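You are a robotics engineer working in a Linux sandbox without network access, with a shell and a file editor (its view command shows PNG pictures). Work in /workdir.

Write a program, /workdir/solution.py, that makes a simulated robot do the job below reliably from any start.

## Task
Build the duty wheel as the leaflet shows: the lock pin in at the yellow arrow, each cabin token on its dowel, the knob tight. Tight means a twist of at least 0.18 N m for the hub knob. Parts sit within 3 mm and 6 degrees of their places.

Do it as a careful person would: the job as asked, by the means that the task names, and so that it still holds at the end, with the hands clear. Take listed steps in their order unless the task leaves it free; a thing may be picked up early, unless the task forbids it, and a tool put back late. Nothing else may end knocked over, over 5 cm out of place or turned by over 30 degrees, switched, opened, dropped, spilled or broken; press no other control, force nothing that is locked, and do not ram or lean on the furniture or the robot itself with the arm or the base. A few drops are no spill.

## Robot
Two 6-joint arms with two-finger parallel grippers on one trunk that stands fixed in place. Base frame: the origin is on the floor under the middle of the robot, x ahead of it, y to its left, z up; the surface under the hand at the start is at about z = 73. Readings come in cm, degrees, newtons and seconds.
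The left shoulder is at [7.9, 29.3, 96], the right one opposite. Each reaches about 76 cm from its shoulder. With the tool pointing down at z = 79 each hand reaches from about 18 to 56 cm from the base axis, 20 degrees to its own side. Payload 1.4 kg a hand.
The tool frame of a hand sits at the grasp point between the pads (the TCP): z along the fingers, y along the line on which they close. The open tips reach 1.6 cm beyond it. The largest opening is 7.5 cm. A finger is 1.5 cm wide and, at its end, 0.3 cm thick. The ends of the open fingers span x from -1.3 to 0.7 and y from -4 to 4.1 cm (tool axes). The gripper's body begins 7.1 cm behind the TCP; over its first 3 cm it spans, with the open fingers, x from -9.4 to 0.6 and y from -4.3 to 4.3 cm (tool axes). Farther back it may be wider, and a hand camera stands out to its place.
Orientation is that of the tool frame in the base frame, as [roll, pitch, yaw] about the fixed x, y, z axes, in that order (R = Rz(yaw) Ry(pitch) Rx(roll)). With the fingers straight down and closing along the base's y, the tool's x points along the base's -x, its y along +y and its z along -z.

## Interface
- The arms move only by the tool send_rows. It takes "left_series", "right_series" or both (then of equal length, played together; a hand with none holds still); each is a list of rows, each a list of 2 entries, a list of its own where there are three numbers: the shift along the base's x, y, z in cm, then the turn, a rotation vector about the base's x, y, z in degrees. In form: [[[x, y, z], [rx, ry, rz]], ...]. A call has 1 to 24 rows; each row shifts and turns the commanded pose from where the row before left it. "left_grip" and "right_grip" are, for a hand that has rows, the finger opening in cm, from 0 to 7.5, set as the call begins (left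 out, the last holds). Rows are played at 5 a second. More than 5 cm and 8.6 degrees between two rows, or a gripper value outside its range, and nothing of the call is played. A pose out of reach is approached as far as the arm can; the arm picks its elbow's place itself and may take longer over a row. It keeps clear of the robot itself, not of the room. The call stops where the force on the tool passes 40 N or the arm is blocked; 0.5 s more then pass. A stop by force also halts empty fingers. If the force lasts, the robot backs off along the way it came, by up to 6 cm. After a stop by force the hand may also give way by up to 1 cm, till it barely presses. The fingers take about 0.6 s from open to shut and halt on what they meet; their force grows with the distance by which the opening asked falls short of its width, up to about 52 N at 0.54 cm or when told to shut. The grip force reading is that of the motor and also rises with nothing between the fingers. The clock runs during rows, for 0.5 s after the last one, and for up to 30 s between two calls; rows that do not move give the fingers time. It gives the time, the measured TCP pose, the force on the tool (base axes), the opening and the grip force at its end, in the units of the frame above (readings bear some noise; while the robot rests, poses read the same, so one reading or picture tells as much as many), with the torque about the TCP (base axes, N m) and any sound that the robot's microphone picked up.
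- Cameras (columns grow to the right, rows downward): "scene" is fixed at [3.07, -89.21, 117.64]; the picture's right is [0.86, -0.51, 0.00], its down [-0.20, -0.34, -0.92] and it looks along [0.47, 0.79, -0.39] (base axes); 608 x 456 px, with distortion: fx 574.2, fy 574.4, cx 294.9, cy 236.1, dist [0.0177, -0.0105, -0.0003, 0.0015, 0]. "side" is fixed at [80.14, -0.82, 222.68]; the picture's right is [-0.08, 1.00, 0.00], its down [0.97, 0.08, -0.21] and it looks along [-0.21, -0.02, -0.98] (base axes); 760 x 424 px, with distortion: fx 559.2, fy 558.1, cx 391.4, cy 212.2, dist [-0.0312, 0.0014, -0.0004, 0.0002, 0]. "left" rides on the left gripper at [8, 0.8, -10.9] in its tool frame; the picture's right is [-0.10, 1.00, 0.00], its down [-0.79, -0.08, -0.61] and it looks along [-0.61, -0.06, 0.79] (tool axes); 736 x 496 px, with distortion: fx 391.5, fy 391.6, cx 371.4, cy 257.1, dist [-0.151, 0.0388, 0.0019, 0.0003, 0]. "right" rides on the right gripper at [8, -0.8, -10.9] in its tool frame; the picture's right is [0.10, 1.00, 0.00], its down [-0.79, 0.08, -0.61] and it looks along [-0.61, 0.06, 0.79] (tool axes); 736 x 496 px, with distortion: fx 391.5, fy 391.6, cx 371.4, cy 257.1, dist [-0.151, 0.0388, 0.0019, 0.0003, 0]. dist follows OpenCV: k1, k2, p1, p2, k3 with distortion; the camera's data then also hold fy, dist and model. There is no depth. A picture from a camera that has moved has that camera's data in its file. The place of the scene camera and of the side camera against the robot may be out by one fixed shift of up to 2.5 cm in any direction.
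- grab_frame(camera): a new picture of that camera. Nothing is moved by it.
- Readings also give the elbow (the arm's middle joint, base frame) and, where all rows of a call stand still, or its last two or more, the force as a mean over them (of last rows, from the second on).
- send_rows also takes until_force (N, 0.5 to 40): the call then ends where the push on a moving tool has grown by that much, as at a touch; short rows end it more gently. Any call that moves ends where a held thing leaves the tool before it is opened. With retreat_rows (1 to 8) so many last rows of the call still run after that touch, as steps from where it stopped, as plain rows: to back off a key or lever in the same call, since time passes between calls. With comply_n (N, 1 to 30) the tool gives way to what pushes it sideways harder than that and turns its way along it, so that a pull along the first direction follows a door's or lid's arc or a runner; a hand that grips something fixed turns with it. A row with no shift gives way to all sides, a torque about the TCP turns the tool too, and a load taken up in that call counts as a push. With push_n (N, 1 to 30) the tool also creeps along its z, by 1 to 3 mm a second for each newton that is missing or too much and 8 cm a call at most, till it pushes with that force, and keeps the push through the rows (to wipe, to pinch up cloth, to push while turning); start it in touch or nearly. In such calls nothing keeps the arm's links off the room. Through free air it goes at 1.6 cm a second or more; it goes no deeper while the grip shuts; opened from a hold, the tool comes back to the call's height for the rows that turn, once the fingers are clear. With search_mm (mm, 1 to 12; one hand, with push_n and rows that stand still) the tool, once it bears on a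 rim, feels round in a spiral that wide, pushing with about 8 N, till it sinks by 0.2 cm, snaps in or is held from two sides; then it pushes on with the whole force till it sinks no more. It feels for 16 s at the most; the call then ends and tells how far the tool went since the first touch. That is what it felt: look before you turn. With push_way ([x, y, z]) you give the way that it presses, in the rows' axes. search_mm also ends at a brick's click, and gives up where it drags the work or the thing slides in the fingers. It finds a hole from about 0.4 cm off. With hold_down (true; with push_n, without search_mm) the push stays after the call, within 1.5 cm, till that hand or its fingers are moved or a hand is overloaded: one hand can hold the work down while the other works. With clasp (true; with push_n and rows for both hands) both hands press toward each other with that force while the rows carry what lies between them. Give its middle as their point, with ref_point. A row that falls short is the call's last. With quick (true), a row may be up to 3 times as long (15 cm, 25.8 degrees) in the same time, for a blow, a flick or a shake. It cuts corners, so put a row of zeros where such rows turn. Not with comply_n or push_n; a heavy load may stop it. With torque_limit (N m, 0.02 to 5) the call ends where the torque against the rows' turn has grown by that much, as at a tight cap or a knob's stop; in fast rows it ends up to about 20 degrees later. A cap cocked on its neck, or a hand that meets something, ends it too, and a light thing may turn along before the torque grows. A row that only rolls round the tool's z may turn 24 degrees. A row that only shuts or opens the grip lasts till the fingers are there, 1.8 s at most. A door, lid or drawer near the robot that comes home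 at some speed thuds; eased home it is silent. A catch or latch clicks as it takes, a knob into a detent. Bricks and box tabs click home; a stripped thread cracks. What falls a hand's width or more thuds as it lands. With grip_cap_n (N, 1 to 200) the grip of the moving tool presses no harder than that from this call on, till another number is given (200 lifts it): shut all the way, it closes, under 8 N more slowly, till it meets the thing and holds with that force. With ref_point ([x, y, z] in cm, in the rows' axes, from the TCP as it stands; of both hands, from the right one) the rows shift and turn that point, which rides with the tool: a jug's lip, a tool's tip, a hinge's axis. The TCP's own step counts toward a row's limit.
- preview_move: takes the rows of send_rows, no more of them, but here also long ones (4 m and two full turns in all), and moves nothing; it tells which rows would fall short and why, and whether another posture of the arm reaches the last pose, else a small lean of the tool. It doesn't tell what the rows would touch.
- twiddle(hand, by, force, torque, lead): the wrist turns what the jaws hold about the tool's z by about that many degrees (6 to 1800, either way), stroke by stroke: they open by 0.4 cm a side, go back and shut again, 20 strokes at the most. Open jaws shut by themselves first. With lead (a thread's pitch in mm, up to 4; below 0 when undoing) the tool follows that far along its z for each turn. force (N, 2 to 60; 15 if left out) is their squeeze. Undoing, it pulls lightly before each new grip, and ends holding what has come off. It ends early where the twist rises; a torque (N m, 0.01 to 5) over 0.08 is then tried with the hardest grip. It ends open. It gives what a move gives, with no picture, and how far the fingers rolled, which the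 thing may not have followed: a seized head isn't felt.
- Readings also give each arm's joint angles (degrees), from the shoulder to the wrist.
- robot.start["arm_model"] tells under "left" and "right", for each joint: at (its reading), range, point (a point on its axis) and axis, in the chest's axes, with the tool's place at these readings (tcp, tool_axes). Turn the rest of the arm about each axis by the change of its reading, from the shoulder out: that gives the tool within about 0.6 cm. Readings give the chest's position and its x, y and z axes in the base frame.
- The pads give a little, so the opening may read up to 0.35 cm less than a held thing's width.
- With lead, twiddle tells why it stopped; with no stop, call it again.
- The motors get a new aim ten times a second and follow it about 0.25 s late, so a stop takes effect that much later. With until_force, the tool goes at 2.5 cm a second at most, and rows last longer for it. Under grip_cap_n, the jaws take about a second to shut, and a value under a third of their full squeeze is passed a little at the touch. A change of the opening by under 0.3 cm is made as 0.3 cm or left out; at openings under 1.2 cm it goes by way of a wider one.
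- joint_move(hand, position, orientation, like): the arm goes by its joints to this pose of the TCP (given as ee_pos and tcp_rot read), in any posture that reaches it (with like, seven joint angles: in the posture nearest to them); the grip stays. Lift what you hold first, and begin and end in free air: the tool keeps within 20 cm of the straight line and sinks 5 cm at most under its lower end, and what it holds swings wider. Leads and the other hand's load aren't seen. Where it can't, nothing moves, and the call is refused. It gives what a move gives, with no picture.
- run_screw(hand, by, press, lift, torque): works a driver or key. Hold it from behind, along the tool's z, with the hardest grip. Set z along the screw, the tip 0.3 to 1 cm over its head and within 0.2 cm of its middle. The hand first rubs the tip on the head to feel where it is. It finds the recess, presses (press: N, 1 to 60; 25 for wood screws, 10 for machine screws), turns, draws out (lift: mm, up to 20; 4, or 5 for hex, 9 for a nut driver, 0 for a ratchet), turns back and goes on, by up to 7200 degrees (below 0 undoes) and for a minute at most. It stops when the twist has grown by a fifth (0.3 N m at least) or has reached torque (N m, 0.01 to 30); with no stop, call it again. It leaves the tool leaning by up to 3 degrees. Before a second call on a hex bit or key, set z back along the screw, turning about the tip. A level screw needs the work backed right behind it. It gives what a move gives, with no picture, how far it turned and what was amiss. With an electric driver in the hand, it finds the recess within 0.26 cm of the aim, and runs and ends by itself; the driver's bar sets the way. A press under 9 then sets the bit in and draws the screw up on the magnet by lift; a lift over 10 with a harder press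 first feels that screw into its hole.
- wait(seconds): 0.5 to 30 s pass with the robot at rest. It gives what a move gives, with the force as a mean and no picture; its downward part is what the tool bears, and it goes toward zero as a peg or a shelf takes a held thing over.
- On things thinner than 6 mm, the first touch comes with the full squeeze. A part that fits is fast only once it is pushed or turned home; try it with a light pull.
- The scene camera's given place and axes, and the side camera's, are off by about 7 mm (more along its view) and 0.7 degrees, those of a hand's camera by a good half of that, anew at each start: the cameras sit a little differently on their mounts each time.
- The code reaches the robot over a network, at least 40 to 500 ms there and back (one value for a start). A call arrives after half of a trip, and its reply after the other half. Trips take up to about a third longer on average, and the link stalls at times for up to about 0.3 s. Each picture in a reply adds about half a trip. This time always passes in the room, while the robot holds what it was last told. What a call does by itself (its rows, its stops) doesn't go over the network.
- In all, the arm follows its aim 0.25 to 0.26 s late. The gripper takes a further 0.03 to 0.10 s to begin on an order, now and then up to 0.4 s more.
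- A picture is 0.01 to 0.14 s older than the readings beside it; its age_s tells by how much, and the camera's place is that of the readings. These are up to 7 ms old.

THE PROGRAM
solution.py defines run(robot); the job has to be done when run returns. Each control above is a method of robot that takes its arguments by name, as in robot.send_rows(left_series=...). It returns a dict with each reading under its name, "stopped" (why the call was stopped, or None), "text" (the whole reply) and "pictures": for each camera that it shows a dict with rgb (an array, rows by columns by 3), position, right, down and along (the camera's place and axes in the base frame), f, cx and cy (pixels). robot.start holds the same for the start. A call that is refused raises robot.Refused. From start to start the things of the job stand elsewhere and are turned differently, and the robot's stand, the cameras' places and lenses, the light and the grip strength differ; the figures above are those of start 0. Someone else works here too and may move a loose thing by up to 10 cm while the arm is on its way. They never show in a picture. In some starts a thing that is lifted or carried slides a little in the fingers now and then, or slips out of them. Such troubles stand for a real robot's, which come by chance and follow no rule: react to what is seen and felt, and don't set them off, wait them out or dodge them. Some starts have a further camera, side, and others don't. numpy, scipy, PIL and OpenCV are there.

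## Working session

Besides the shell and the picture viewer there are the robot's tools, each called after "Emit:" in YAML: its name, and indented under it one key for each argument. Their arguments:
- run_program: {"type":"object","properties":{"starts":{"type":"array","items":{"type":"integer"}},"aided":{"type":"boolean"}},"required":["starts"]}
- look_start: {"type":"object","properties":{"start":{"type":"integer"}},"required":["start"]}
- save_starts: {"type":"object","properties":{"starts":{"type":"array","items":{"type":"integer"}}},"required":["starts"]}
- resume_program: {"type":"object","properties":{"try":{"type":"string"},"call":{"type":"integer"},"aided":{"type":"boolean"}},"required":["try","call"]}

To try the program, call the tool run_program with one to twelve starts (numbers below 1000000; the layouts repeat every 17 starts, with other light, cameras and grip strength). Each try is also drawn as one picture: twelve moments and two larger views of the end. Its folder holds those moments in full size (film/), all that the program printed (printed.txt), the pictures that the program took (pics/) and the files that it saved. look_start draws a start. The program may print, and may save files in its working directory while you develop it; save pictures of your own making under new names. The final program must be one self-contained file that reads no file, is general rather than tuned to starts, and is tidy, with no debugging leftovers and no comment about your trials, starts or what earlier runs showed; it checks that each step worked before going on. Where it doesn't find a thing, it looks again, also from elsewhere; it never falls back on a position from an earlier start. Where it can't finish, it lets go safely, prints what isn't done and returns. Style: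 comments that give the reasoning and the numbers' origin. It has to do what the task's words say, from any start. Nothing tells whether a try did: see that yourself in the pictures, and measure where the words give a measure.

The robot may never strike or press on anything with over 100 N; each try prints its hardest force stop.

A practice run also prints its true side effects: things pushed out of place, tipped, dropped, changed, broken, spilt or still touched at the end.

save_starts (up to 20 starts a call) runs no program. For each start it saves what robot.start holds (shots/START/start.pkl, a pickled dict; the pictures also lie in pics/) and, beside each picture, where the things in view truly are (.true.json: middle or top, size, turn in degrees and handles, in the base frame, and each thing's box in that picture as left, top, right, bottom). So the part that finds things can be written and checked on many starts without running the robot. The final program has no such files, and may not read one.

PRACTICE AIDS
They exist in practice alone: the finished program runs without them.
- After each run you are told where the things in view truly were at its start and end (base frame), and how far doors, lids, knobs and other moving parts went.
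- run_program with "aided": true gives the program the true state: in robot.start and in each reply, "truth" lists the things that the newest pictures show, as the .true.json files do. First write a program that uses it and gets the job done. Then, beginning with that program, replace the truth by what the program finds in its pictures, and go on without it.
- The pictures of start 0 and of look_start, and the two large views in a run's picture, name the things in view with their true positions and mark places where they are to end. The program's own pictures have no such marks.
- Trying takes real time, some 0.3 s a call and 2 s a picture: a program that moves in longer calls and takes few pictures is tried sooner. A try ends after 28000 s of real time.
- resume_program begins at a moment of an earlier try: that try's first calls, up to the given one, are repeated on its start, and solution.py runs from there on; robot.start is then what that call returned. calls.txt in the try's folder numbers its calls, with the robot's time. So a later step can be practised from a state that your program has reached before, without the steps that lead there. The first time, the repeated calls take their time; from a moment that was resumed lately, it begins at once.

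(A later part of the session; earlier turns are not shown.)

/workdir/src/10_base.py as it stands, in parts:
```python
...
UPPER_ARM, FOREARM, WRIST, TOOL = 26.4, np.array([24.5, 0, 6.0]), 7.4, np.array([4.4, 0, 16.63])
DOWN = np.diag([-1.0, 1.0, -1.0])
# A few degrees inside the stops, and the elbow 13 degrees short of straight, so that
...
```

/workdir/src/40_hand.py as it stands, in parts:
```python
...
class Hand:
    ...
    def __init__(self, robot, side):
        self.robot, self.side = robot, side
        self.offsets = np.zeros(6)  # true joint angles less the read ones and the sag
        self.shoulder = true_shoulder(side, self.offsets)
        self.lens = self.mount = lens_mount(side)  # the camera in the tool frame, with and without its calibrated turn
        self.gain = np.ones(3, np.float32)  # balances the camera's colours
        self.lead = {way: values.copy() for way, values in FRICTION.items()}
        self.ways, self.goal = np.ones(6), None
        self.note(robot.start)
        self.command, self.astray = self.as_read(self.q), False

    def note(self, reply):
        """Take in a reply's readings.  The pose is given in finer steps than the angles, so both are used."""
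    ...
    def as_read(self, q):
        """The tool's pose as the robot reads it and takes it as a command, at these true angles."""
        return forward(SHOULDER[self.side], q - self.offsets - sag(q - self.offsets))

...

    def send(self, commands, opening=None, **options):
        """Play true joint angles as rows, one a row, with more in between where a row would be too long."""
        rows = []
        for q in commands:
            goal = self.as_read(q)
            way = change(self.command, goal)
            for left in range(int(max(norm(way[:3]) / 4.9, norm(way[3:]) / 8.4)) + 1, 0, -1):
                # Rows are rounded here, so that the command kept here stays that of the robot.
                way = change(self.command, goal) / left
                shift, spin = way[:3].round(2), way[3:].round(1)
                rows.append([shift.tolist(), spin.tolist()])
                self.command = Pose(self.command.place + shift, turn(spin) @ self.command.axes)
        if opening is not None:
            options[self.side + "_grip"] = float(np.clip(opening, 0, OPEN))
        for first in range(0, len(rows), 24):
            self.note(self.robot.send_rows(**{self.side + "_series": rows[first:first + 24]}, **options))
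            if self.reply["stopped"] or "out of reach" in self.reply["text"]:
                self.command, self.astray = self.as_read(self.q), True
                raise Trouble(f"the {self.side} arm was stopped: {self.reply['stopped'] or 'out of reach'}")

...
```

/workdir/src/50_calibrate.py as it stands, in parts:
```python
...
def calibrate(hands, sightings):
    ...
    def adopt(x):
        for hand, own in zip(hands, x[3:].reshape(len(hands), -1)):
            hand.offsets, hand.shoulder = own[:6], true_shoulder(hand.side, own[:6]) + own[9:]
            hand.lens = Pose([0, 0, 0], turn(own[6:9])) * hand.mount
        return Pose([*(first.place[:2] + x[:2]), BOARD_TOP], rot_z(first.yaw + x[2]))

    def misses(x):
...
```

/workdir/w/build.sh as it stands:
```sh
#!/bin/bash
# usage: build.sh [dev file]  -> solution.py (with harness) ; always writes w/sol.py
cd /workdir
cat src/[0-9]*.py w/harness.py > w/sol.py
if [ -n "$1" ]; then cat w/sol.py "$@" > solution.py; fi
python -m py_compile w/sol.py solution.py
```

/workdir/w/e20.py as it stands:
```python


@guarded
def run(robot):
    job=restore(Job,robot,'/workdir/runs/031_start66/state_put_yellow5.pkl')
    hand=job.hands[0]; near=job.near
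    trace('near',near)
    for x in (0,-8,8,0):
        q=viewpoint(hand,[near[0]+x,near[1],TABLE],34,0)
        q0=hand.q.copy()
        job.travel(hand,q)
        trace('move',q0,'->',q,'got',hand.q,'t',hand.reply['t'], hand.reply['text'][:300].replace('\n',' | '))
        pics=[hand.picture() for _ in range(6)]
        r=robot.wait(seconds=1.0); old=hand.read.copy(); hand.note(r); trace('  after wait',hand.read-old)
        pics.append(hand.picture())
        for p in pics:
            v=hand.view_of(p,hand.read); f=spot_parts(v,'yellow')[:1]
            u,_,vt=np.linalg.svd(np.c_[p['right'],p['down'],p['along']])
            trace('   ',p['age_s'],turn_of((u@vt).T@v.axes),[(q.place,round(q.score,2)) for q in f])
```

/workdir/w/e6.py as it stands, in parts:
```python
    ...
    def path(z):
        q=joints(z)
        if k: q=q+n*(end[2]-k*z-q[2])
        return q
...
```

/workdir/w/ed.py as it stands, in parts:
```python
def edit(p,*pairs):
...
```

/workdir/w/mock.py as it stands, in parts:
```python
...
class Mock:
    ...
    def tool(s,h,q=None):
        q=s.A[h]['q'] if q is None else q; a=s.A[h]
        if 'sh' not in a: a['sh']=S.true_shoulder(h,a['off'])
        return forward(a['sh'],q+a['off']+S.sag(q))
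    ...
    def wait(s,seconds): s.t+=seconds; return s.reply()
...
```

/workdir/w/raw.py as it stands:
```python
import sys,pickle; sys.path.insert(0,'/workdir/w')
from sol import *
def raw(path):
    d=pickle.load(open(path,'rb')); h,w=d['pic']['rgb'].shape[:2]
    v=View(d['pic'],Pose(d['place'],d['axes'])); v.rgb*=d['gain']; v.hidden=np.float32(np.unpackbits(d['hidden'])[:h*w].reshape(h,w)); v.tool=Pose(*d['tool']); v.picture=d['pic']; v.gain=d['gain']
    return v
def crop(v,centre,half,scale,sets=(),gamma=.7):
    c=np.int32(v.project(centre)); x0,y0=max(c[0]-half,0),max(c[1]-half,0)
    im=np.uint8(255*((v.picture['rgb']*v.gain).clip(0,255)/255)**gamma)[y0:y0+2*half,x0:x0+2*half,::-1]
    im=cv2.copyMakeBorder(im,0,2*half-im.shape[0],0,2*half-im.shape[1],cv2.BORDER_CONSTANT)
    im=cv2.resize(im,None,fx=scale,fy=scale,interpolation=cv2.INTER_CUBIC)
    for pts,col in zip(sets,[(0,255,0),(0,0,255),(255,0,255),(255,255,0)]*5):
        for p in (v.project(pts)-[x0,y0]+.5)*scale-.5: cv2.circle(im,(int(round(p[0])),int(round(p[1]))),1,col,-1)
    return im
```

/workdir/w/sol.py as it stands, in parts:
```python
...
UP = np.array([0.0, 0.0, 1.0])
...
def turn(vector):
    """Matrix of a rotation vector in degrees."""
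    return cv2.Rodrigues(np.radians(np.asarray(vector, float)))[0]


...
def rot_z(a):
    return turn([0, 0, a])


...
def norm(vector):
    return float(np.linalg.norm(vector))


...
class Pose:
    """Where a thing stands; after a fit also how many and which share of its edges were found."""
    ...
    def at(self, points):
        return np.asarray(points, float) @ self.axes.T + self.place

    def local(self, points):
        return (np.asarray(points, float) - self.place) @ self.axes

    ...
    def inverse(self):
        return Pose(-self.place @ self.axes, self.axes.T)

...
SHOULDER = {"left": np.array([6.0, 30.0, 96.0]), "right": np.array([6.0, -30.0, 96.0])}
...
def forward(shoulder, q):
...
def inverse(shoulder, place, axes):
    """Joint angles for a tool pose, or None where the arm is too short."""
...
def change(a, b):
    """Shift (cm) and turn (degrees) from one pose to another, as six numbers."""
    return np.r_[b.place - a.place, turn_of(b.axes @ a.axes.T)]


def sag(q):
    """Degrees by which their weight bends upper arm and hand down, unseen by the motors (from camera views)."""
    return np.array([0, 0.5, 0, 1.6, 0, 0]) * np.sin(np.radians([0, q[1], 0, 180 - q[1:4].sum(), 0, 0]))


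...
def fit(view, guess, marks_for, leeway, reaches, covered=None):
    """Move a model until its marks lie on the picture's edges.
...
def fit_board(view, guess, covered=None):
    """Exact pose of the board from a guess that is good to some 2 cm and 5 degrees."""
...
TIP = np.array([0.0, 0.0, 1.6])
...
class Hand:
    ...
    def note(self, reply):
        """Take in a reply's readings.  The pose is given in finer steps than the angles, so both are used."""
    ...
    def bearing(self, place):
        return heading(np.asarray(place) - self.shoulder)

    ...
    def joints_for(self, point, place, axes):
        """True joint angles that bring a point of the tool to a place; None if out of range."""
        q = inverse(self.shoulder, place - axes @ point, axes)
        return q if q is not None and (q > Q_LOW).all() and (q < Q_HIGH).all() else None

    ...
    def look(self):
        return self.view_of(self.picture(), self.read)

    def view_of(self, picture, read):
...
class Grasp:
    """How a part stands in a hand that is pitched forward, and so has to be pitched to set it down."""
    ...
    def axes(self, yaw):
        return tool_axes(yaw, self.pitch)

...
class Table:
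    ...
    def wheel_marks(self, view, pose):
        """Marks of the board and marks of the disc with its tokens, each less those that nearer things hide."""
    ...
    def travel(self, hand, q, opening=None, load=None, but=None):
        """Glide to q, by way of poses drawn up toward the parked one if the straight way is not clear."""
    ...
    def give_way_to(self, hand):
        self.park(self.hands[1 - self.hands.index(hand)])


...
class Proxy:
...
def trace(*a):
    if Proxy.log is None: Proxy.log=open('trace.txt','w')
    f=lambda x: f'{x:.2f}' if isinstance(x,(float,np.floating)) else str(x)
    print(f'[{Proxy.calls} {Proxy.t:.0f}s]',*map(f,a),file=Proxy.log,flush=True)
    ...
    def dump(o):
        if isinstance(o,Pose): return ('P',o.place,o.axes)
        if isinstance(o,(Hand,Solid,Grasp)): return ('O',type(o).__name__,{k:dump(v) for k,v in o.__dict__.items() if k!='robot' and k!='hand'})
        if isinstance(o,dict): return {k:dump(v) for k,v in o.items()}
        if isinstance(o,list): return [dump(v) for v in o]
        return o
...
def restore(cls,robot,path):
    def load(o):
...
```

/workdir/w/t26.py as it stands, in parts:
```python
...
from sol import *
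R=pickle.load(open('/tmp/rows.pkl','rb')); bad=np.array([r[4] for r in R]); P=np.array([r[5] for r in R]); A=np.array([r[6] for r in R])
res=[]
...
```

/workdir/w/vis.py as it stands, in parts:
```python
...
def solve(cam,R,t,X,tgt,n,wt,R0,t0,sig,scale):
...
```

View /workdir/w/a.png

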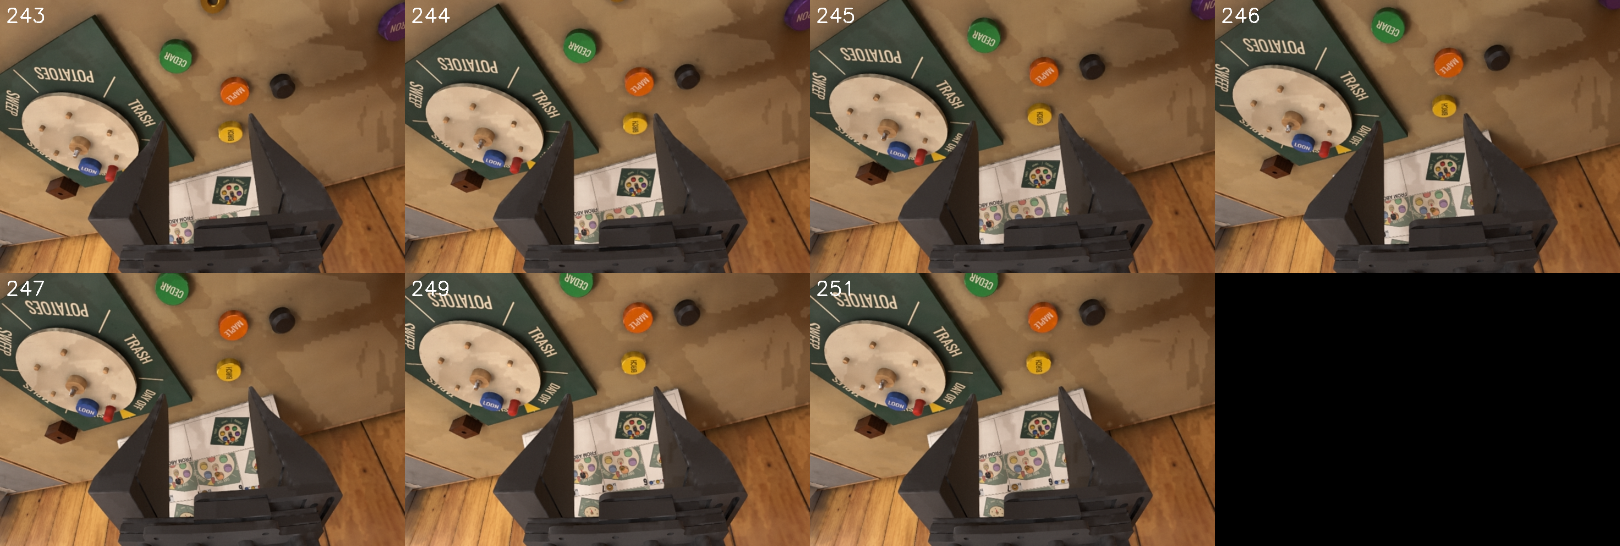

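```bash
cd /workdir && cat > /tmp/q5.py <<'E'
import sys,glob,json; sys.path.insert(0,'/workdir/w')
from raw import *
from PIL import Image
job=restore(Job,None,'/workdir/runs/031_start66/state_put_yellow5.pkl'); h=job.hands[0]
def pic(n):
    j=json.load(open(f'/workdir/runs/032_start66/pics/{n}_left.json')); j['rgb']=np.array(Image.open(f'/workdir/runs/032_start66/pics/{n}_left.png').convert('RGB')); return j
q=np.array([-19.94,40.63,59.72,61.98,-0.05,0.4]); read=q-h.offsets-sag(q-h.offsets); h.opening=5.8
pose=job.board
for n in (251,249,247,246,245,244,243):
    v=h.view_of(pic(n),read)
    cam=Pose(v.place,v.axes)
    if n<249: 
        R=turn(2.2*v.axes[:,0]*s); pose=Pose(cam.place+R@(pose.place-cam.place),R@pose.axes)
    s=1
    best=None
    for s_ in (1,-1,0):
        R=turn(2.2*v.axes[:,0]*s_); g=Pose(cam.place+R@(last.place-cam.place),R@last.axes) if n<251 else pose
        p=fit(v,g,lambda pose: sum(job.wheel_marks(v,pose),[]),[2,2,2,3,3,3],(14,9,6,4,2.5,2))
        if best is None or p.count>best.count: best=p
    last=best
    if n==251: ref=best
    truecam=ref*best.inverse()*cam; tool=truecam*h.lens.inverse()
    print(n,best.count,'cam',truecam.place,'tcp',tool.place,'q',inverse(h.shoulder,tool.place,tool.axes))
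E
python /tmp/q5.py
```

```text
251 504 cam [ 37.51  17.92 101.67] tcp [47.87 13.64 93.67] q [-19.94  40.63  59.72  62.    -0.05   0.4 ]
249 506 cam [ 37.5   17.93 101.68] tcp [47.86 13.66 93.66] q [-19.93  40.65  59.69  62.06  -0.03   0.4 ]
247 509 cam [ 37.21  18.04 101.33] tcp [47.43 13.83 93.11] q [-19.92  40.54  61.03  61.9   -0.02   0.4 ]
246 517 cam [ 36.81  18.19 100.87] tcp [46.82 14.06 92.36] q [-19.92  40.46  62.7   61.81   0.02   0.4 ]
245 505 cam [ 36.44  18.34 100.48] tcp [46.27 14.29 91.73] q [-19.9   40.36  64.23  61.71   0.05   0.38]
244 482 cam [ 36.01  18.51 100.06] tcp [45.64 14.54 91.04] q [-19.89  40.21  65.97  61.54   0.09   0.37]
243 455 cam [35.62 18.67 99.63] tcp [45.04 14.78 90.36] q [-19.89  40.16  67.58  61.37   0.13   0.34]
```

```bash
cd /workdir && cat > /tmp/q6.py <<'E'
import sys,glob,json; sys.path.insert(0,'/workdir/w')
from raw import *
job=restore(Job,None,'/workdir/runs/031_start66/state_put_yellow5.pkl'); h=job.hands[0]
print(h.shoulder,h.offsets, job.hands[1].shoulder, job.hands[1].offsets)
from scipy.optimize import approx_fprime
for q in ([-16.49,56.07,79.5,-5.49,-0.71,-0.31],[-17.41,60.64,32.13,69.02,0.1,0.83],[-19.94,40.63,59.72,61.98,-0.05,0.4],[-15.23,57.7,37.73,52.49,0.01,1.03],[-17.4,57.78,29.64,70.02,0.02,0.38]):
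    q=np.array(q); p=forward(h.shoulder,q); qp=inverse(SHOULDER['left'],p.place,p.axes)
    J=np.transpose([change(p,forward(h.shoulder,q+s))*100 for s in np.eye(6)/100])
    print(q,'exact',None if qp is None else qp-q,'lin',np.linalg.solve(J,np.r_[h.shoulder-SHOULDER['left'],0,0,0]))
E
python /tmp/q6.py
```

```text
[ 3.27 29.87 96.36] [-0.03  0.04  0.15 -6.63  1.81  1.03] [  7.21 -29.97  95.61] [-0.4  -0.97  0.57  2.37  0.81 -0.18]
[-16.49  56.07  79.5   -5.49  -0.71  -0.31] exact [-1.06 -5.37  9.82 -4.45  0.81  0.69] lin [-1.01 -5.68 10.51 -4.84  0.77  0.65]
[-17.41  60.64  32.13  69.02   0.1    0.83] exact [ -1.09 -11.37  20.33  -8.96   0.34   1.03] lin [ -1.04 -16.87  31.7  -14.83   0.32   0.98]
[-19.94  40.63  59.72  61.98  -0.05   0.4 ] exact [-1.37 -6.96 10.53 -3.57  0.42  1.3 ] lin [-1.3  -7.53 11.85 -4.32  0.39  1.23]
[-15.23  57.7   37.73  52.49   0.01   1.03] exact [ -0.95 -10.22  17.91  -7.68   0.51   0.81] lin [ -0.91 -13.46  24.66 -11.2    0.48   0.77]
[-17.4   57.78  29.64  70.02   0.02   0.38] exact [ -1.1  -11.88  21.01  -9.13   0.42   1.02] lin [ -1.05 -18.72  35.13 -16.41   0.4    0.97]
```

```bash
cd /workdir && cat > /tmp/q7.py <<'E'
import sys,glob,json; sys.path.insert(0,'/workdir/w')
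from raw import *
for d in sorted(glob.glob('/workdir/runs/02[89]_*')+glob.glob('/workdir/runs/03[01]_*')):
    f=sorted(glob.glob(d+'/state_*disc1.pkl'))
    if not f: continue
    job=restore(Job,None,f[0])
    print(d[-11:],*[f'{h.side[0]} shift {h.shoulder-SHOULDER[h.side]} off {h.offsets}' for h in job.hands])
E
python /tmp/q7.py; grep -n "CHECKPOINT tighten_knob1" -A70 runs/031_start59/trace.txt | cut -c1-200 | grep -v done | head -60
```

```text
208:[335 782s] CHECKPOINT tighten_knob1
209-[335 782s] screw right 8 -47.25 112.75
212-[341 803s]    miss [-0.25 -0.11 -0.22] board [50.49 -1.62 74.4 ] -90.51
213-[342 806s] grip 3.31 8.30
214-[344 813s]    stroke [0. 0. 0.] [ 0.44 -0.64 -0.01] F [5.6, 2.2, 1.0] T [-0.08, 0.08, 0.04] 8.50
217-[349 822s]    miss [0.62 0.52 0.54] board [50.48 -1.69 74.4 ] -90.60
218-[354 836s] grip 3.34 7.20
219-[356 843s]    stroke [ 0.41 -0.54  0.  ] [ 0.49 -0.68  0.08] F [2.6, 2.5, -0.3] T [0.03, 0.04, 0.08] 7.70
222-[361 852s]    miss [0.72 0.49 0.1 ] board [50.9 -1.4 74.4] -90.62
223-[366 866s] grip 3.36 6.30
224-[368 873s]    stroke [ 0.36 -0.5  -0.  ] [ 0.24 -0.83 -1.32] F [5.6, 3.5, -3.0] T [0.13, -0.04, 0.05] 5.80
226-[372 882s]    miss [-0.91 -0.82 -0.89] board [50.97 -1.36 74.4 ] -87.74
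227-[378 902s] grip 3.34 4.80
228-[380 910s]    stroke [ 0.36 -0.5  -0.  ] [ 0.47 -0.62 -0.38] F [3.5, 2.2, -1.3] T [0.09, -0.11, 0.12] 7.20
230-[384 919s]    miss [-0.71 -0.23  1.06] board [51.19 -1.27 74.4 ] -88.45
231-[390 942s] TROUBLE the right hand does not get to its place
232-[392 946s] CHECKPOINT tighten_knob2
233-[392 946s] screw right 15 -36.38 103.62
236-[398 961s]    miss [-0.58  0.07 -0.33] board [50.66 -1.57 74.4 ] -88.85
237-[404 978s] grip 3.34 8.10
238-[405 984s]    stroke [0. 0. 0.] [ 0.07 -0.28  0.01] F [-2.8, -3.5, -0.2] T [0.04, 0.04, 0.07] 8.80
241-[409 992s]    miss [ 0.1  -0.48 -0.18] board [50.65 -1.91 74.4 ] -89.29
242-[411 996s] grip 3.31 5.20
243-[412 1002s]    stroke [ 0.17 -0.45 -0.  ] [ 0.55 -0.53  0.07] F [-3.9, -3.5, 0.0] T [0.0, -0.08, 0.07] 5.30
246-[416 1010s]    miss [0.   0.14 0.12] board [50.65 -2.   74.4 ] -89.26
247-[418 1013s] grip 3.34 7.80
248-[419 1019s]    stroke [ 0.09 -0.3  -0.  ] [-0.17  0.2  -0.54] F [-3.2, -1.4, -0.4] T [-0.07, 0.09, 0.09] 7.50
250-[422 1026s]    miss [-0.09  0.04  0.09] board [50.64 -2.   74.4 ] -89.35
251-[424 1030s] grip 3.36 7.40
252-[425 1036s]    stroke [ 0.09 -0.3  -0.  ] [-0.05  0.09 -0.13] F [-4.4, -2.8, 1.1] T [0.0, 0.03, 0.08] 7.10
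254-[428 1043s]    miss [ 0.05  0.14 -0.02] board [50.66 -1.99 74.4 ] -89.31
255-[429 1046s] grip 3.36 8.70
256-[430 1052s]    stroke [ 0.09 -0.3  -0.  ] [-0.19  0.15 -0.54] F [-2.6, 0.0, 0.9] T [-0.11, 0.12, 0.11] 8.50
258-[433 1058s]    miss [-0.08  0.03 -0.  ] board [50.64 -1.99 74.4 ] -89.31
259-[435 1062s] grip 3.34 5.30
260-[436 1068s]    stroke [ 0.09 -0.3  -0.  ] [-0.08  0.07 -0.04] F [-4.4, -2.4, -0.2] T [-0.02, 0.07, 0.08] 6.00
262-[439 1074s]    miss [-0.11 -0.14  0.05] board [50.65 -1.99 74.4 ] -89.35
263-[440 1077s] grip 3.36 6.20
264-[441 1083s]    stroke [ 0.09 -0.3  -0.  ] [-0.01  0.03 -0.18] F [-5.0, -3.3, 0.0] T [-0.05, 0.06, 0.09] 6.10
266-[444 1090s]    miss [-0.06 -0.1  -0.07] board [50.63 -1.99 74.4 ] -89.31
267-[446 1095s] grip 3.31 6.80
268-[447 1100s]    stroke [ 0.09 -0.3  -0.  ] [ 0.02  0.02 -0.02] F [-4.6, -2.6, 0.0] T [-0.03, 0.04, 0.07] 6.20
270-[450 1107s]    miss [0.21 0.11 0.05] board [50.64 -2.02 74.4 ] -89.31
271-[451 1110s] grip 3.36 9.10
272-[452 1116s]    stroke [ 0.09 -0.3  -0.  ] [-0.09  0.12 -0.4 ] F [-3.2, -1.9, 1.0] T [-0.07, 0.12, 0.07] 8.70
274-[455 1123s]    miss [0.05 0.04 0.06] board [50.68 -1.99 74.4 ] -89.41
275-[457 1127s] grip 3.34 10.20
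276-[458 1133s]    stroke [ 0.09 -0.3  -0.  ] [-0.13  0.1  -0.13] F [-3.6, -1.8, 0.2] T [-0.04, 0.1, 0.05] 10.10
278-[461 1141s]    miss [-0.25 -0.15 -0.05] board [50.64 -1.99 74.4 ] -89.27Traceback (most recent call last):
  File "/tmp/q7.py", line 7, in <module>
    print(d[-11:],*[f'{h.side[0]} shift {h.shoulder-SHOULDER[h.side]} off {h.offsets}' for h in job.hands])
                                         ^^^^^^^^^^
AttributeError: 'Hand' object has no attribute 'shoulder'
```

```bash
cd /workdir && sed -i 's/    print(d/    if hasattr(job.hands[0],"shoulder"): print(d/' /tmp/q7.py && python /tmp/q7.py; cat > /tmp/q8.py <<'E'
import sys,glob,json; sys.path.insert(0,'/workdir/w')
from raw import *
job=restore(Job,None,'/workdir/runs/031_start59/state_tighten_knob1.pkl'); h=job.hands[1]
for pitch,lo,hi in ((8,-47,113),(15,-36,104)):
    g=Grasp(h,'knob',pitch)
    for y in np.linspace(lo,hi,7): print(pitch,y,h.joints_for(g.foot,job.board.at(4.1*UP),g.axes(y)))
E
python /tmp/q8.py
```

```text
031_start55 l shift [-0.2   0.28 -0.31] off [ 0.49 -0.35 -0.27 -0.18 -1.16  3.17] r shift [ 0.18 -0.14 -0.16] off [ 0.24 -0.79  0.36  0.09 -0.18 -1.11]
031_start56 l shift [ 1.47 -0.27 -0.72] off [-0.88 -0.72 -0.21  3.97  2.63 -0.22] r shift [ 1.3  -0.24 -0.94] off [ 0.02 -1.23 -0.12  3.4   1.29  1.99]
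031_start59 l shift [ 1.29  0.18 -0.71] off [ 0.33 -0.49 -0.34  3.5  -1.11 -0.11] r shift [ 1.89 -0.06 -1.16] off [ 0.72 -0.68 -1.07  5.93 -1.25  0.02]
031_start60 l shift [-0.13 -0.38 -0.65] off [-0.57 -1.11 -0.2   0.26  1.36 -5.31] r shift [ 0.57  0.09 -0.38] off [ 0.39 -0.87  0.21  1.28 -0.85  1.17]
031_start66 l shift [-2.73 -0.13  0.36] off [-0.03  0.04  0.15 -6.63  1.81  1.03] r shift [ 1.21  0.03 -0.39] off [-0.4  -0.97  0.57  2.37  0.81 -0.18]
8 -47.0 [ 30.86  63.59  43.23  71.48  -7.82 -77.74]
8 -20.333333333333332 [ 31.23  64.93  40.68  69.39  -6.26 -51.29]
8 6.333333333333336 [ 31.91  65.96  38.74  68.07  -3.45 -25.36]
8 33.0 [32.76 66.35 38.01 67.64  0.03  0.24]
8 59.66666666666667 [33.6  65.95 38.77 68.09  3.51 25.84]
8 86.33333333333334 [34.28 64.91 40.73 69.43  6.3  51.78]
8 113.0 [34.65 63.57 43.28 71.53  7.83 78.24]
15 -36.0 [ 33.27  59.65  50.58  64.35 -14.01 -68.6 ]
15 -12.666666666666668 [ 33.15  56.9   56.01  56.51 -10.7  -44.82]
15 10.666666666666664 [ 32.96  55.31  59.22  51.55  -5.63 -21.61]
15 34.0 [32.74 54.82 60.21 49.97  0.33  1.22]
15 57.33333333333333 [32.52 55.42 58.98 51.92  6.24 24.06]
15 80.66666666666666 [32.34 57.14 55.53 57.23 11.15 47.34]
15 104.0 [32.23 60.01 49.87 65.33 14.23 71.17]
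```

```bash
cd /workdir && cat > w/e21.py <<'E'


@guarded
def run(robot):
    y=robot.start['left_ee_pos']
    d=os.environ.get('X','') 
    job=restore(Job,robot,STATE)
    rows=[]
    for hand in job.hands:
        job.give_way_to(hand)
        b=hand.bearing(job.board.place)
        for j3 in (90,70,55,46,40,35,31,27,35,46):
            best=None
            for j2 in range(0,80,2):
                for j4 in range(20,82,3):
                    q=np.array([b,j2,j3,j4,0,0.]); t=forward(hand.shoulder,q); c=t*hand.lens
                    if t.at(TIP)[2]<85: continue
                    l=c.local(job.board.place); cost=abs(np.degrees(np.arctan2(l[1],l[2]))+16)+0.5*abs(norm(l)-32)
                    if best is None or cost<best[0]: best=cost,q
            job.travel(hand,best[1]); hand.note(robot.wait(seconds=3.0))
            v=hand.look(); p=fit_board(v,job.board)
            tool=job.board*p.inverse()*v.tool; qp=inverse(SHOULDER[hand.side],tool.place,tool.axes)
            trace(hand.side,'%.0f'%best[0],p.count,'q',hand.q,'true-model',change(v.tool,tool)[:3]@rot_z(b),change(v.tool,tool)[3:]@rot_z(b),'phys-q',None if qp is None else qp-hand.q)
            rows.append((hand.side,hand.read,hand.q,tool.place,tool.axes,p.count,hand.shoulder,hand.offsets))
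    pickle.dump(rows,open('rows.pkl','wb'))
E
grep -h "CHECKPOINT put_spacer1" runs/031_start59/trace.txt runs/031_start66/trace.txt; echo "STATE='/workdir/runs/031_start59/state_put_spacer1.pkl'" > /tmp/st.py; bash w/build.sh w/e21.py /tmp/st.py
```

```text
[50 81s] CHECKPOINT put_spacer1
[50 84s] CHECKPOINT put_spacer1
```

Emit:
resume_program:
  try: "031_start59"
  call: 50

```text
start 59: the program ran to its end; ended at 195 s after 61 calls; force stops 0; side effects: none; picture: runs/033_start59/film.png
truly, at the start (base frame, cm): duty board middle [50.6, -2.5, 76.2], turned -91.0 degrees; spacer ring middle [55.6, 21.0, 73.4], turned 154.0 degrees; brass collar middle [69.1, 25.1, 73.4], turned 99.0 degrees; dowel disc middle [43.7, -38.1, 74.2], turned 153.0 degrees; lock pin middle [71.2, -25.6, 75.7], turned -64.0 degrees; blue cabin token middle [22.8, 28.7, 73.7], turned -33.0 degrees; yellow cabin token middle [47.2, 19.7, 73.7], turned -165.0 degrees; red cabin token middle [29.2, 36.0, 73.7], turned 94.0 degrees; green cabin token middle [26.1, 18.5, 73.7], turned -152.0 degrees; purple cabin token middle [40.4, 42.2, 73.7], turned 169.0 degrees; orange cabin token middle [48.1, 31.0, 73.7], turned 156.0 degrees; hub knob middle [59.4, 33.4, 74.1], turned -12.0 degrees; pin holder middle [62.5, -23.0, 74.6], turned -90.0 degrees
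truly, at the end (base frame, cm): duty board middle [50.6, -2.5, 76.2], turned -91.0 degrees; spacer ring middle [55.6, 21.0, 73.4], turned 154.0 degrees; brass collar middle [69.1, 25.1, 73.4], turned 99.0 degrees; dowel disc middle [43.7, -38.1, 74.2], turned 153.0 degrees; lock pin middle [71.2, -25.6, 75.7], turned -64.0 degrees; blue cabin token middle [22.8, 28.7, 73.7], turned -33.0 degrees; yellow cabin token middle [47.2, 19.7, 73.7], turned -165.0 degrees; red cabin token middle [29.2, 36.0, 73.7], turned 94.0 degrees; green cabin token middle [26.1, 18.5, 73.7], turned -152.0 degrees; purple cabin token middle [40.4, 42.2, 73.7], turned 169.0 degrees; orange cabin token middle [48.1, 31.0, 73.7], turned 156.0 degrees; hub knob middle [59.4, 33.4, 74.1], turned -12.0 degrees; pin holder middle [62.5, -23.0, 74.6], turned -90.0 degrees; leaflet middle [80.4, -0.1, 86.3], turned -92.0 degrees
```

```bash
cd /workdir && cat runs/033_start59/trace.txt; echo "STATE='/workdir/runs/031_start66/state_put_spacer1.pkl'" > /tmp/st.py; bash w/build.sh w/e21.py /tmp/st.py
```

```text
[53 88s] left 1 314 q [-37.13  25.87  90.06  41.     0.49   0.72] true-model [-0.07  0.11  0.08] [-0.16 -0.13 -0.04] phys-q [ 1.48  2.07 -1.58 -0.62 -0.74 -1.33]
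[56 93s] left 2 309 q [-36.95  33.93  69.99  59.34  -0.31  -0.12] true-model [-0.04  0.12  0.07] [ 0.14 -0.12  0.11] phys-q [ 1.27  2.22 -2.08 -0.25 -0.2  -1.15]
[59 98s] left 1 305 q [-36.96  44.13  54.28  68.78   0.28  -0.21] true-model [-0.06  0.08  0.07] [-0.15 -0.11  0.13] phys-q [ 1.25  2.62 -3.11  0.39 -0.4  -1.06]
[62 104s] left 1 292 q [-36.94  47.19  46.99  73.57  -0.2    0.27] true-model [-0.07  0.15  0.09] [ 0.16 -0.1   0.09] phys-q [ 1.21  2.89 -3.75  0.76 -0.09 -1.12]
[65 109s] left 1 308 q [-36.96  49.18  40.94  79.67   0.23  -0.21] true-model [-0.07  0.07  0.06] [-0.17 -0.09  0.16] phys-q [ 1.22  3.28 -4.5   1.13 -0.35 -1.02]
[68 114s] left 2 303 q [-36.95  55.52  35.56  80.14  -0.19   0.03] true-model [-0.18  0.15  0.06] [ 0.12 -0.04  0.1 ] phys-q [ 1.18  3.73 -5.6   1.83 -0.05 -1.08]
[71 120s] left 2 278 q [-36.99  60.44  29.86  79.68   0.2    0.  ] true-model [-0.26  0.12  0.07] [-0.09 -0.13  0.13] phys-q [ 1.19  4.23 -6.79  2.42 -0.28 -1.03]
[74 125s] left 4 278 q [-36.98  64.31  25.31  81.23  -0.1   -0.01] true-model [-0.44  0.17  0.02] [ 0.14 -0.11  0.15] phys-q [ 1.16  3.42 -5.18  1.65 -0.03 -1.02]
[77 131s] left 2 303 q [-36.98  56.    35.04  79.93   0.1   -0.01] true-model [-0.24  0.08 -0.12] [-0.06  0.13  0.1 ] phys-q [ 1.16  3.59 -4.9   1.45 -0.22 -1.03]
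[80 136s] left 1 297 q [-37.04  48.27  45.82  74.08   0.17   0.07] true-model [-0.15  0.08 -0.12] [-0.07  0.13  0.06] phys-q [ 1.2   2.91 -3.37  0.59 -0.31 -1.11]
[84 147s] right 0 322 q [32.81 22.12 89.79 49.8   0.15 -0.89] true-model [ 0.05 -0.2   0.07] [-0.23  0.14 -0.12] phys-q [-1.69  4.11 -3.4  -0.57  0.27  1.57]
[87 152s] right 1 323 q [32.71 33.82 70.32 65.14  0.18 -0.07] true-model [ 0.11 -0.14  0.03] [-0.09  0.18 -0.21] phys-q [-1.51  4.72 -5.08  0.54  0.15  1.29]
[90 157s] right 1 317 q [32.77 40.02 54.73 77.49 -0.17 -0.06] true-model [ 0.17 -0.13  0.  ] [ 0.01  0.1  -0.21] phys-q [-1.49  5.6  -6.97  1.47  0.18  1.27]
[93 163s] right 1 304 q [32.71 48.21 45.04 80.82  0.15  0.02] true-model [ 0.04 -0.16  0.  ] [-0.3   0.13 -0.26] phys-q [-1.36  6.8  -9.8   3.12 -0.19  1.13]
[96 168s] right 3 273 q [32.75 53.83 40.04 79.46 -0.06 -0.1 ] true-model [-0.13 -0.14 -0.03] [-0.17  0.22 -0.18] phys-q [ -1.33   7.92 -12.3    4.6   -0.04   1.16]
[99 174s] right 4 268 q [32.78 59.49 35.83 79.57  0.05 -0.07] true-model [-0.3  -0.2  -0.06] [-0.26  0.11 -0.24] phys-q [ -1.35   9.08 -14.96   5.99  -0.16   1.13]
[102 179s] right 7 249 q [32.76 61.57 31.1  80.3  -0.01 -0.11] true-model [-0.49 -0.12 -0.12] [-0.36  0.09 -0.26] phys-q None
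[105 184s] right 11 230 q [32.79 64.87 24.71 78.97 -0.07 -0.07] true-model [-1.16 -0.16 -0.34] [-0.36 -0.03 -0.3 ] phys-q [-1.25  0.55  2.41 -3.   -0.16  1.  ]
[108 190s] right 4 294 q [32.74 60.14 34.86 82.66  0.04 -0.04] true-model [-0.41 -0.14 -0.27] [-0.14  0.43 -0.14] phys-q [ -1.32   9.62 -15.56   6.37  -0.11   1.19]
[111 195s] right 1 306 q [32.8  48.07 46.14 79.75 -0.06 -0.08] true-model [-0.05 -0.13 -0.23] [-0.08  0.42 -0.14] phys-q [-1.39  6.55 -8.74  2.61  0.04  1.25]
```

Emit:
resume_program:
  try: "031_start66"
  call: 50

```text
start 66: the program ran to its end; ended at 207 s after 61 calls; force stops 0; side effects: none; picture: runs/034_start66/film.png
truly, at the start (base frame, cm): duty board middle [51.0, -11.4, 76.2], turned -94.0 degrees; spacer ring middle [24.2, 5.9, 73.4], turned -4.0 degrees; brass collar middle [41.9, 17.4, 73.4], turned 107.0 degrees; dowel disc middle [42.3, -42.7, 74.2], turned 62.0 degrees; lock pin middle [70.3, -15.9, 75.7], turned 172.0 degrees; blue cabin token middle [31.5, 9.4, 73.7], turned 72.0 degrees; yellow cabin token middle [62.7, 11.9, 73.7], turned 162.0 degrees; red cabin token middle [36.5, 24.6, 73.7], turned 30.0 degrees; green cabin token middle [46.1, 10.4, 73.7], turned -144.0 degrees; purple cabin token middle [53.0, 38.4, 73.7], turned -93.0 degrees; orange cabin token middle [54.7, 15.4, 73.7], turned -69.0 degrees; hub knob middle [56.7, 22.2, 74.1], turned 9.0 degrees; pin holder middle [62.5, -33.0, 74.6], turned -90.0 degrees
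truly, at the end (base frame, cm): duty board middle [51.0, -11.4, 76.2], turned -94.0 degrees; spacer ring middle [24.2, 5.9, 73.4], turned -4.0 degrees; brass collar middle [41.9, 17.4, 73.4], turned 107.0 degrees; dowel disc middle [42.3, -42.7, 74.2], turned 62.0 degrees; lock pin middle [70.3, -15.9, 75.7], turned 172.0 degrees; blue cabin token middle [31.5, 9.4, 73.7], turned 72.0 degrees; yellow cabin token middle [62.7, 11.9, 73.7], turned 162.0 degrees; red cabin token middle [36.5, 24.6, 73.7], turned 30.0 degrees; green cabin token middle [46.1, 10.4, 73.7], turned -144.0 degrees; purple cabin token middle [53.0, 38.4, 73.7], turned -93.0 degrees; orange cabin token middle [54.7, 15.4, 73.7], turned -69.0 degrees; hub knob middle [56.7, 22.2, 74.1], turned 9.0 degrees; pin holder middle [62.5, -33.0, 74.6], turned -90.0 degrees; leaflet middle [83.2, -3.1, 86.3], turned -90.0 degrees
```

```bash
cd /workdir && cat runs/034_start66/trace.txt
```

```text
[53 92s] left 2 315 q [-40.83  32.21  89.66  26.3   -0.39  -1.19] true-model [-0.03  0.29  0.1 ] [ 0.14 -0.26 -0.07] phys-q [-2.22 -4.65  6.19 -1.78  1.27  1.75]
[56 98s] left 0 303 q [-40.77  41.88  70.12  41.21   0.21  -0.06] true-model [-0.1  -0.03  0.11] [-0.21 -0.23 -0.32] phys-q [-2.28 -5.45  8.07 -2.83  0.7   1.85]
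[59 104s] left 2 305 q [-40.84  47.96  54.95  53.29  -0.12  -0.08] true-model [-0.17  0.05  0.1 ] [ 0.02 -0.28 -0.14] phys-q [-2.21 -6.69 10.63 -4.21  0.87  1.87]
[62 109s] left 1 304 q [-40.87  53.49  46.85  58.66   0.09  -0.17] true-model [-0.29 -0.    0.07] [-0.09 -0.23 -0.1 ] phys-q [-2.18 -7.88 13.21 -5.54  0.67  1.97]
[65 115s] left 2 306 q [-40.81  55.36  40.95  64.53   0.12   0.24] true-model [-0.41 -0.01  0.05] [-0.07 -0.17 -0.19] phys-q [-2.2  -9.05 15.49 -6.6   0.6   1.92]
[68 121s] left 1 302 q [-40.8   57.25  35.57  67.49   0.12  -0.16] true-model [-0.53 -0.03  0.  ] [-0.13 -0.2  -0.06] phys-q [ -2.19 -10.51  18.43  -8.11   0.6    2.05]
[71 126s] left 2 309 q [-40.86  59.44  30.82  70.62   0.22   0.31] true-model [-0.69  0.01 -0.07] [-0.17 -0.21 -0.14] phys-q [ -2.14 -12.26  22.02  -9.96   0.51   1.94]
[74 132s] left 1 308 q [-40.82  62.91  24.53  73.68  -0.06  -0.06] true-model [-1.07  0.03 -0.24] [ 0.03 -0.12 -0.07] phys-q [ -2.18 -15.43  28.61 -13.29   0.72   1.98]
[77 138s] left 1 302 q [-40.81  56.06  36.57  66.12   0.01  -0.06] true-model [-0.48 -0.01 -0.06] [-0.16 -0.14 -0.11] phys-q [ -2.16 -10.06  17.64  -7.71   0.6    1.96]
[80 144s] left 1 305 q [-40.84  53.41  46.65  59.19  -0.08   0.01] true-model [-0.23  0.07  0.06] [-0.01  0.01 -0.11] phys-q [-2.12 -7.44 12.4  -4.95  0.7   1.89]
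[84 155s] right 1 330 q [22.72 20.04 90.61 55.19  0.03  0.31] true-model [ 0.01 -0.07  0.04] [-0.16  0.14 -0.16] phys-q [-0.68  2.77 -3.04  0.41 -0.03  0.55]
[87 160s] right 1 310 q [22.79 33.95 70.07 68.37  0.21 -0.07] true-model [-0.03 -0.14  0.05] [-0.33  0.15 -0.12] phys-q [-0.64  3.11 -4.21  1.25 -0.26  0.56]
[90 166s] right 1 296 q [22.75 43.81 54.88 77.43  0.04  0.1 ] true-model [-0.02 -0.07  0.06] [-0.25  0.09 -0.21] phys-q [-0.55  3.9  -6.06  2.26 -0.23  0.36]
[93 172s] right 2 287 q [22.91 51.54 46.45 80.07  0.12  0.02] true-model [-0.07 -0.15  0.05] [-0.39  0.06 -0.23] phys-q [-0.58  4.65 -7.8   3.22 -0.37  0.37]
[96 178s] right 5 250 q [22.9  57.47 40.47 79.3   0.12  0.03] true-model [-0.19 -0.08  0.07] [-0.5   0.13 -0.27] phys-q [-0.45  5.47 -9.71  4.37 -0.5   0.2 ]
[99 183s] right 8 234 q [22.92 62.01 33.89 81.13  0.12  0.02] true-model [-0.3  -0.09  0.03] [-0.52  0.11 -0.27] phys-q [ -0.45   7.54 -14.02   6.59  -0.51   0.2 ]
[102 189s] right 11 212 q [22.92 64.69 28.87 79.43  0.13  0.01] true-model [-0.47 -0.11  0.  ] [-0.55 -0.03 -0.3 ] phys-q None
[105 195s] right 15 216 q [22.92 66.57 25.56 81.33  0.13  0.01] true-model [-0.69 -0.09 -0.08] [-0.53  0.03 -0.28] phys-q None
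[108 200s] right 8 229 q [22.91 62.37 34.2  80.16  0.12  0.02] true-model [-0.4  -0.06 -0.14] [-0.5   0.35 -0.22] phys-q [ -0.41   6.73 -11.97   5.59  -0.49   0.22]
[111 206s] right 2 284 q [22.9  52.08 46.65 79.29  0.12  0.02] true-model [-0.21 -0.06 -0.15] [-0.4   0.48 -0.14] phys-q [-0.47  4.66 -7.34  3.16 -0.39  0.34]
```

```bash
cd /workdir && cat w/ed.py && python - <<'E'
import sys; sys.path.insert(0,'w')
from ed import edit
edit('src/40_hand.py',
('''        self.command, self.astray = self.as_read(self.q), False

''','''        self.aimed, self.command, self.astray = self.q, self.as_read(self.q), False
        self.zero_error = 3.0  # how far (cm) the shoulder seems out of place; the worst case until it is calibrated

'''),
('''    def send(self, commands, opening=None, **options):
        """Play true joint angles as rows, one a row, with more in between where a row would be too long."""
        rows = []
        for q in commands:
''','''    def paced(self, commands):
        """The commands, with more in between where the elbow needs time.

        What the elbow is out by grows as it straightens, and changes by no more than 6 degrees a second
        (from camera views).  Taken faster, the hand strays by centimetres, unseen by the motors.
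        """
        def out(q):
            return 2.8 * self.zero_error / np.sin(np.radians(np.clip(q[2] - STRAIGHT, 12, 90)))

        for q in commands:
            yield from np.linspace(self.aimed, q, int(abs(out(q) - out(self.aimed)) / 0.8) + 2)[1:]
            self.aimed = q

    def send(self, commands, opening=None, **options):
        """Play true joint angles as rows, one a row, with more in between where a row would be too long."""
        rows = []
        for q in self.paced(commands):
'''),
('''                self.command, self.astray = self.as_read(self.q), True
''','''                self.aimed, self.command, self.astray = self.q, self.as_read(self.q), True
'''),
)
edit('src/10_base.py',
('''DOWN = np.diag''','''STRAIGHT = 13.8  # the elbow's angle when upper arm and forearm are in line
DOWN = np.diag'''))
edit('src/50_calibrate.py',
('''            hand.lens = Pose([0, 0, 0], turn(own[6:9])) * hand.mount
''','''            hand.lens = Pose([0, 0, 0], turn(own[6:9])) * hand.mount
            hand.zero_error = norm(hand.shoulder - SHOULDER[hand.side])
'''))
E
sed -i "s/    hand=job.hands\[0\]; near=job.near/    hand=job.hands[0]; near=job.near\n    for h in job.hands: h.aimed=h.q; h.zero_error=norm(h.shoulder-SHOULDER[h.side])/; s/, hand.reply\['text'\].*/)/" w/e20.py; bash w/build.sh w/e20.py
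```

```text
def edit(p,*pairs):
    s=open(p).read()
    for a,b in pairs:
        if isinstance(a,tuple):
            i=s.index(a[0]); j=s.index(a[1],i) if a[1] else len(s); s=s[:i]+b+s[j:]
        else:
            assert s.count(a)>=1,a
            s=s.replace(a,b)
    open(p,'w').write(s)
```

Emit:
resume_program:
  try: "031_start66"
  call: 195

```text
start 66: the program ran to its end; ended at 500 s after 37 calls; force stops 0; side effects: none; picture: runs/035_start66/film.png
truly, at the start (base frame, cm): duty board middle [51.0, -11.4, 76.2], turned -94.0 degrees; spacer ring middle [24.2, 5.9, 73.4], turned -4.0 degrees; brass collar middle [41.9, 17.4, 73.4], turned 107.0 degrees; dowel disc middle [42.3, -42.7, 74.2], turned 62.0 degrees; lock pin middle [70.3, -15.9, 75.7], turned 172.0 degrees; blue cabin token middle [31.5, 9.4, 73.7], turned 72.0 degrees; yellow cabin token middle [62.7, 11.9, 73.7], turned 162.0 degrees; red cabin token middle [36.5, 24.6, 73.7], turned 30.0 degrees; green cabin token middle [46.1, 10.4, 73.7], turned -144.0 degrees; purple cabin token middle [53.0, 38.4, 73.7], turned -93.0 degrees; orange cabin token middle [54.7, 15.4, 73.7], turned -69.0 degrees; hub knob middle [56.7, 22.2, 74.1], turned 9.0 degrees; pin holder middle [62.5, -33.0, 74.6], turned -90.0 degrees
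truly, at the end (base frame, cm): duty board middle [51.0, -11.4, 76.2], turned -94.0 degrees; brass collar middle [41.9, 17.4, 73.4], turned 107.0 degrees; dowel disc middle [51.1, -11.5, 76.5], turned -93.0 degrees; lock pin middle [59.6, -11.9, 76.2], turned 179.0 degrees; blue cabin token middle [56.7, -15.1, 76.8], turned 31.0 degrees; yellow cabin token middle [62.7, 11.9, 73.7], turned 162.0 degrees; red cabin token middle [36.5, 24.6, 73.7], turned 30.0 degrees; green cabin token middle [46.1, 10.4, 73.7], turned -144.0 degrees; purple cabin token middle [53.0, 38.4, 73.7], turned -93.0 degrees; orange cabin token middle [54.7, 15.4, 73.7], turned -69.0 degrees; hub knob middle [56.7, 22.2, 74.1], turned 9.0 degrees; leaflet middle [83.2, -3.1, 86.3], turned -90.0 degrees; pin holder middle [62.5, -33.0, 74.6], turned -90.0 degrees
```

```bash
cd /workdir && cut -c1-220 runs/035_start66/trace.txt
```

```text
[195 0s] near [62.95 11.94 72.84]
[197 474s] move [-16.49  56.07  79.5   -5.49  -0.71  -0.31] -> [-17.32  57.51  32.98  69.51   0.2    0.56] got [-17.3   61.3   32.06  69.48   0.02   0.52] t 474.20
[204 477s]   after wait [-0.02 -0.04 -0.01  0.02 -0.    0.01]
[205 477s]     0.02 [-5.78  2.79  1.03] [(array([63.74, 11.61, 72.89]), 0.99)]
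[205 477s]     0.03 [-5.77  2.8   1.03] [(array([63.74, 11.62, 72.89]), 0.99)]
[205 477s]     0.04 [-5.77  2.8   1.03] [(array([63.74, 11.62, 72.88]), 1.0)]
[205 477s]     0.04 [-5.77  2.8   1.03] [(array([63.73, 11.62, 72.88]), 0.99)]
[205 477s]     0.05 [-5.76  2.8   1.03] [(array([63.74, 11.63, 72.88]), 1.0)]
[205 477s]     0.04 [-5.76  2.8   1.03] [(array([63.73, 11.63, 72.88]), 0.99)]
[205 477s]     0.02 [-5.74  2.8   1.02] [(array([63.72, 11.66, 72.86]), 1.0)]
[206 483s] move [-17.32  61.26  32.05  69.5    0.01   0.53] -> [-19.79  42.56  57.7   64.74   0.17   0.63] got [-19.65  42.78  57.26  62.21  -0.02   0.25] t 482.70
[213 486s]   after wait [-0.04 -0.07  0.11 -0.02  0.01 -0.03]
[214 486s]     0.03 [-5.75  2.81  1.09] [(array([62.67, 12.  , 72.82]), 0.98)]
[214 486s]     0.05 [-5.75  2.81  1.09] [(array([62.66, 12.02, 72.83]), 0.98)]
[214 486s]     0.04 [-5.76  2.82  1.09] [(array([62.66, 12.02, 72.83]), 0.98)]
[214 486s]     0.05 [-5.76  2.82  1.09] [(array([62.68, 12.01, 72.83]), 0.98)]
[214 486s]     0.04 [-5.77  2.82  1.09] [(array([62.68, 12.02, 72.83]), 0.98)]
[214 486s]     0.05 [-5.77  2.82  1.09] [(array([62.68, 12.01, 72.82]), 0.97)]
[214 486s]     0.03 [-5.79  2.83  1.07] [(array([62.7 , 12.02, 72.83]), 0.97)]
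[215 490s] move [-19.7   42.71  57.37  62.19  -0.01   0.22] -> [-15.42  56.83  41.17  51.99   0.29   0.5 ] got [-15.4   56.96  40.65  51.85   0.19   0.92] t 489.50
[222 493s]   after wait [ 0.12  0.17 -0.3   0.03 -0.05 -0.01]
[223 493s]     0.03 [-5.44  2.84  0.95] [(array([63.37, 12.2 , 72.74]), 0.99)]
[223 493s]     0.05 [-5.46  2.82  0.96] [(array([63.4 , 12.15, 72.74]), 0.97)]
[223 493s]     0.03 [-5.46  2.82  0.96] [(array([63.39, 12.14, 72.74]), 0.96)]
[223 493s]     0.05 [-5.46  2.81  0.96] [(array([63.39, 12.14, 72.75]), 0.97)]
[223 493s]     0.03 [-5.45  2.81  0.96] [(array([63.38, 12.13, 72.74]), 0.97)]
[223 493s]     0.05 [-5.45  2.8   0.96] [(array([63.37, 12.13, 72.75]), 0.97)]
[223 493s]     0.02 [-5.43  2.78  0.97] [(array([63.34, 12.11, 72.74]), 1.0)]
[224 496s] move [-15.28  57.13  40.35  51.88   0.14   0.91] -> [-17.32  57.51  32.98  69.51   0.2    0.56] got [-17.28  58.99  34.56  68.41   0.14   0.31] t 496.50
[231 500s]   after wait [-0.03 -0.04 -0.02 -0.01 -0.    0.01]
[232 500s]     0.03 [-5.76  2.87  1.04] [(array([63.62, 11.57, 72.88]), 0.99)]
[232 500s]     0.04 [-5.75  2.87  1.03] [(array([63.62, 11.58, 72.88]), 0.99)]
[232 500s]     0.03 [-5.75  2.87  1.03] [(array([63.62, 11.58, 72.86]), 0.99)]
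[232 500s]     0.05 [-5.75  2.88  1.03] [(array([63.61, 11.59, 72.87]), 0.99)]
[232 500s]     0.04 [-5.74  2.88  1.03] [(array([63.61, 11.6 , 72.87]), 0.99)]
[232 500s]     0.05 [-5.73  2.88  1.03] [(array([63.58, 11.6 , 72.89]), 0.99)]
[232 500s]     0.03 [-5.7   2.9   1.01] [(array([63.55, 11.64, 72.88]), 0.97)]
```

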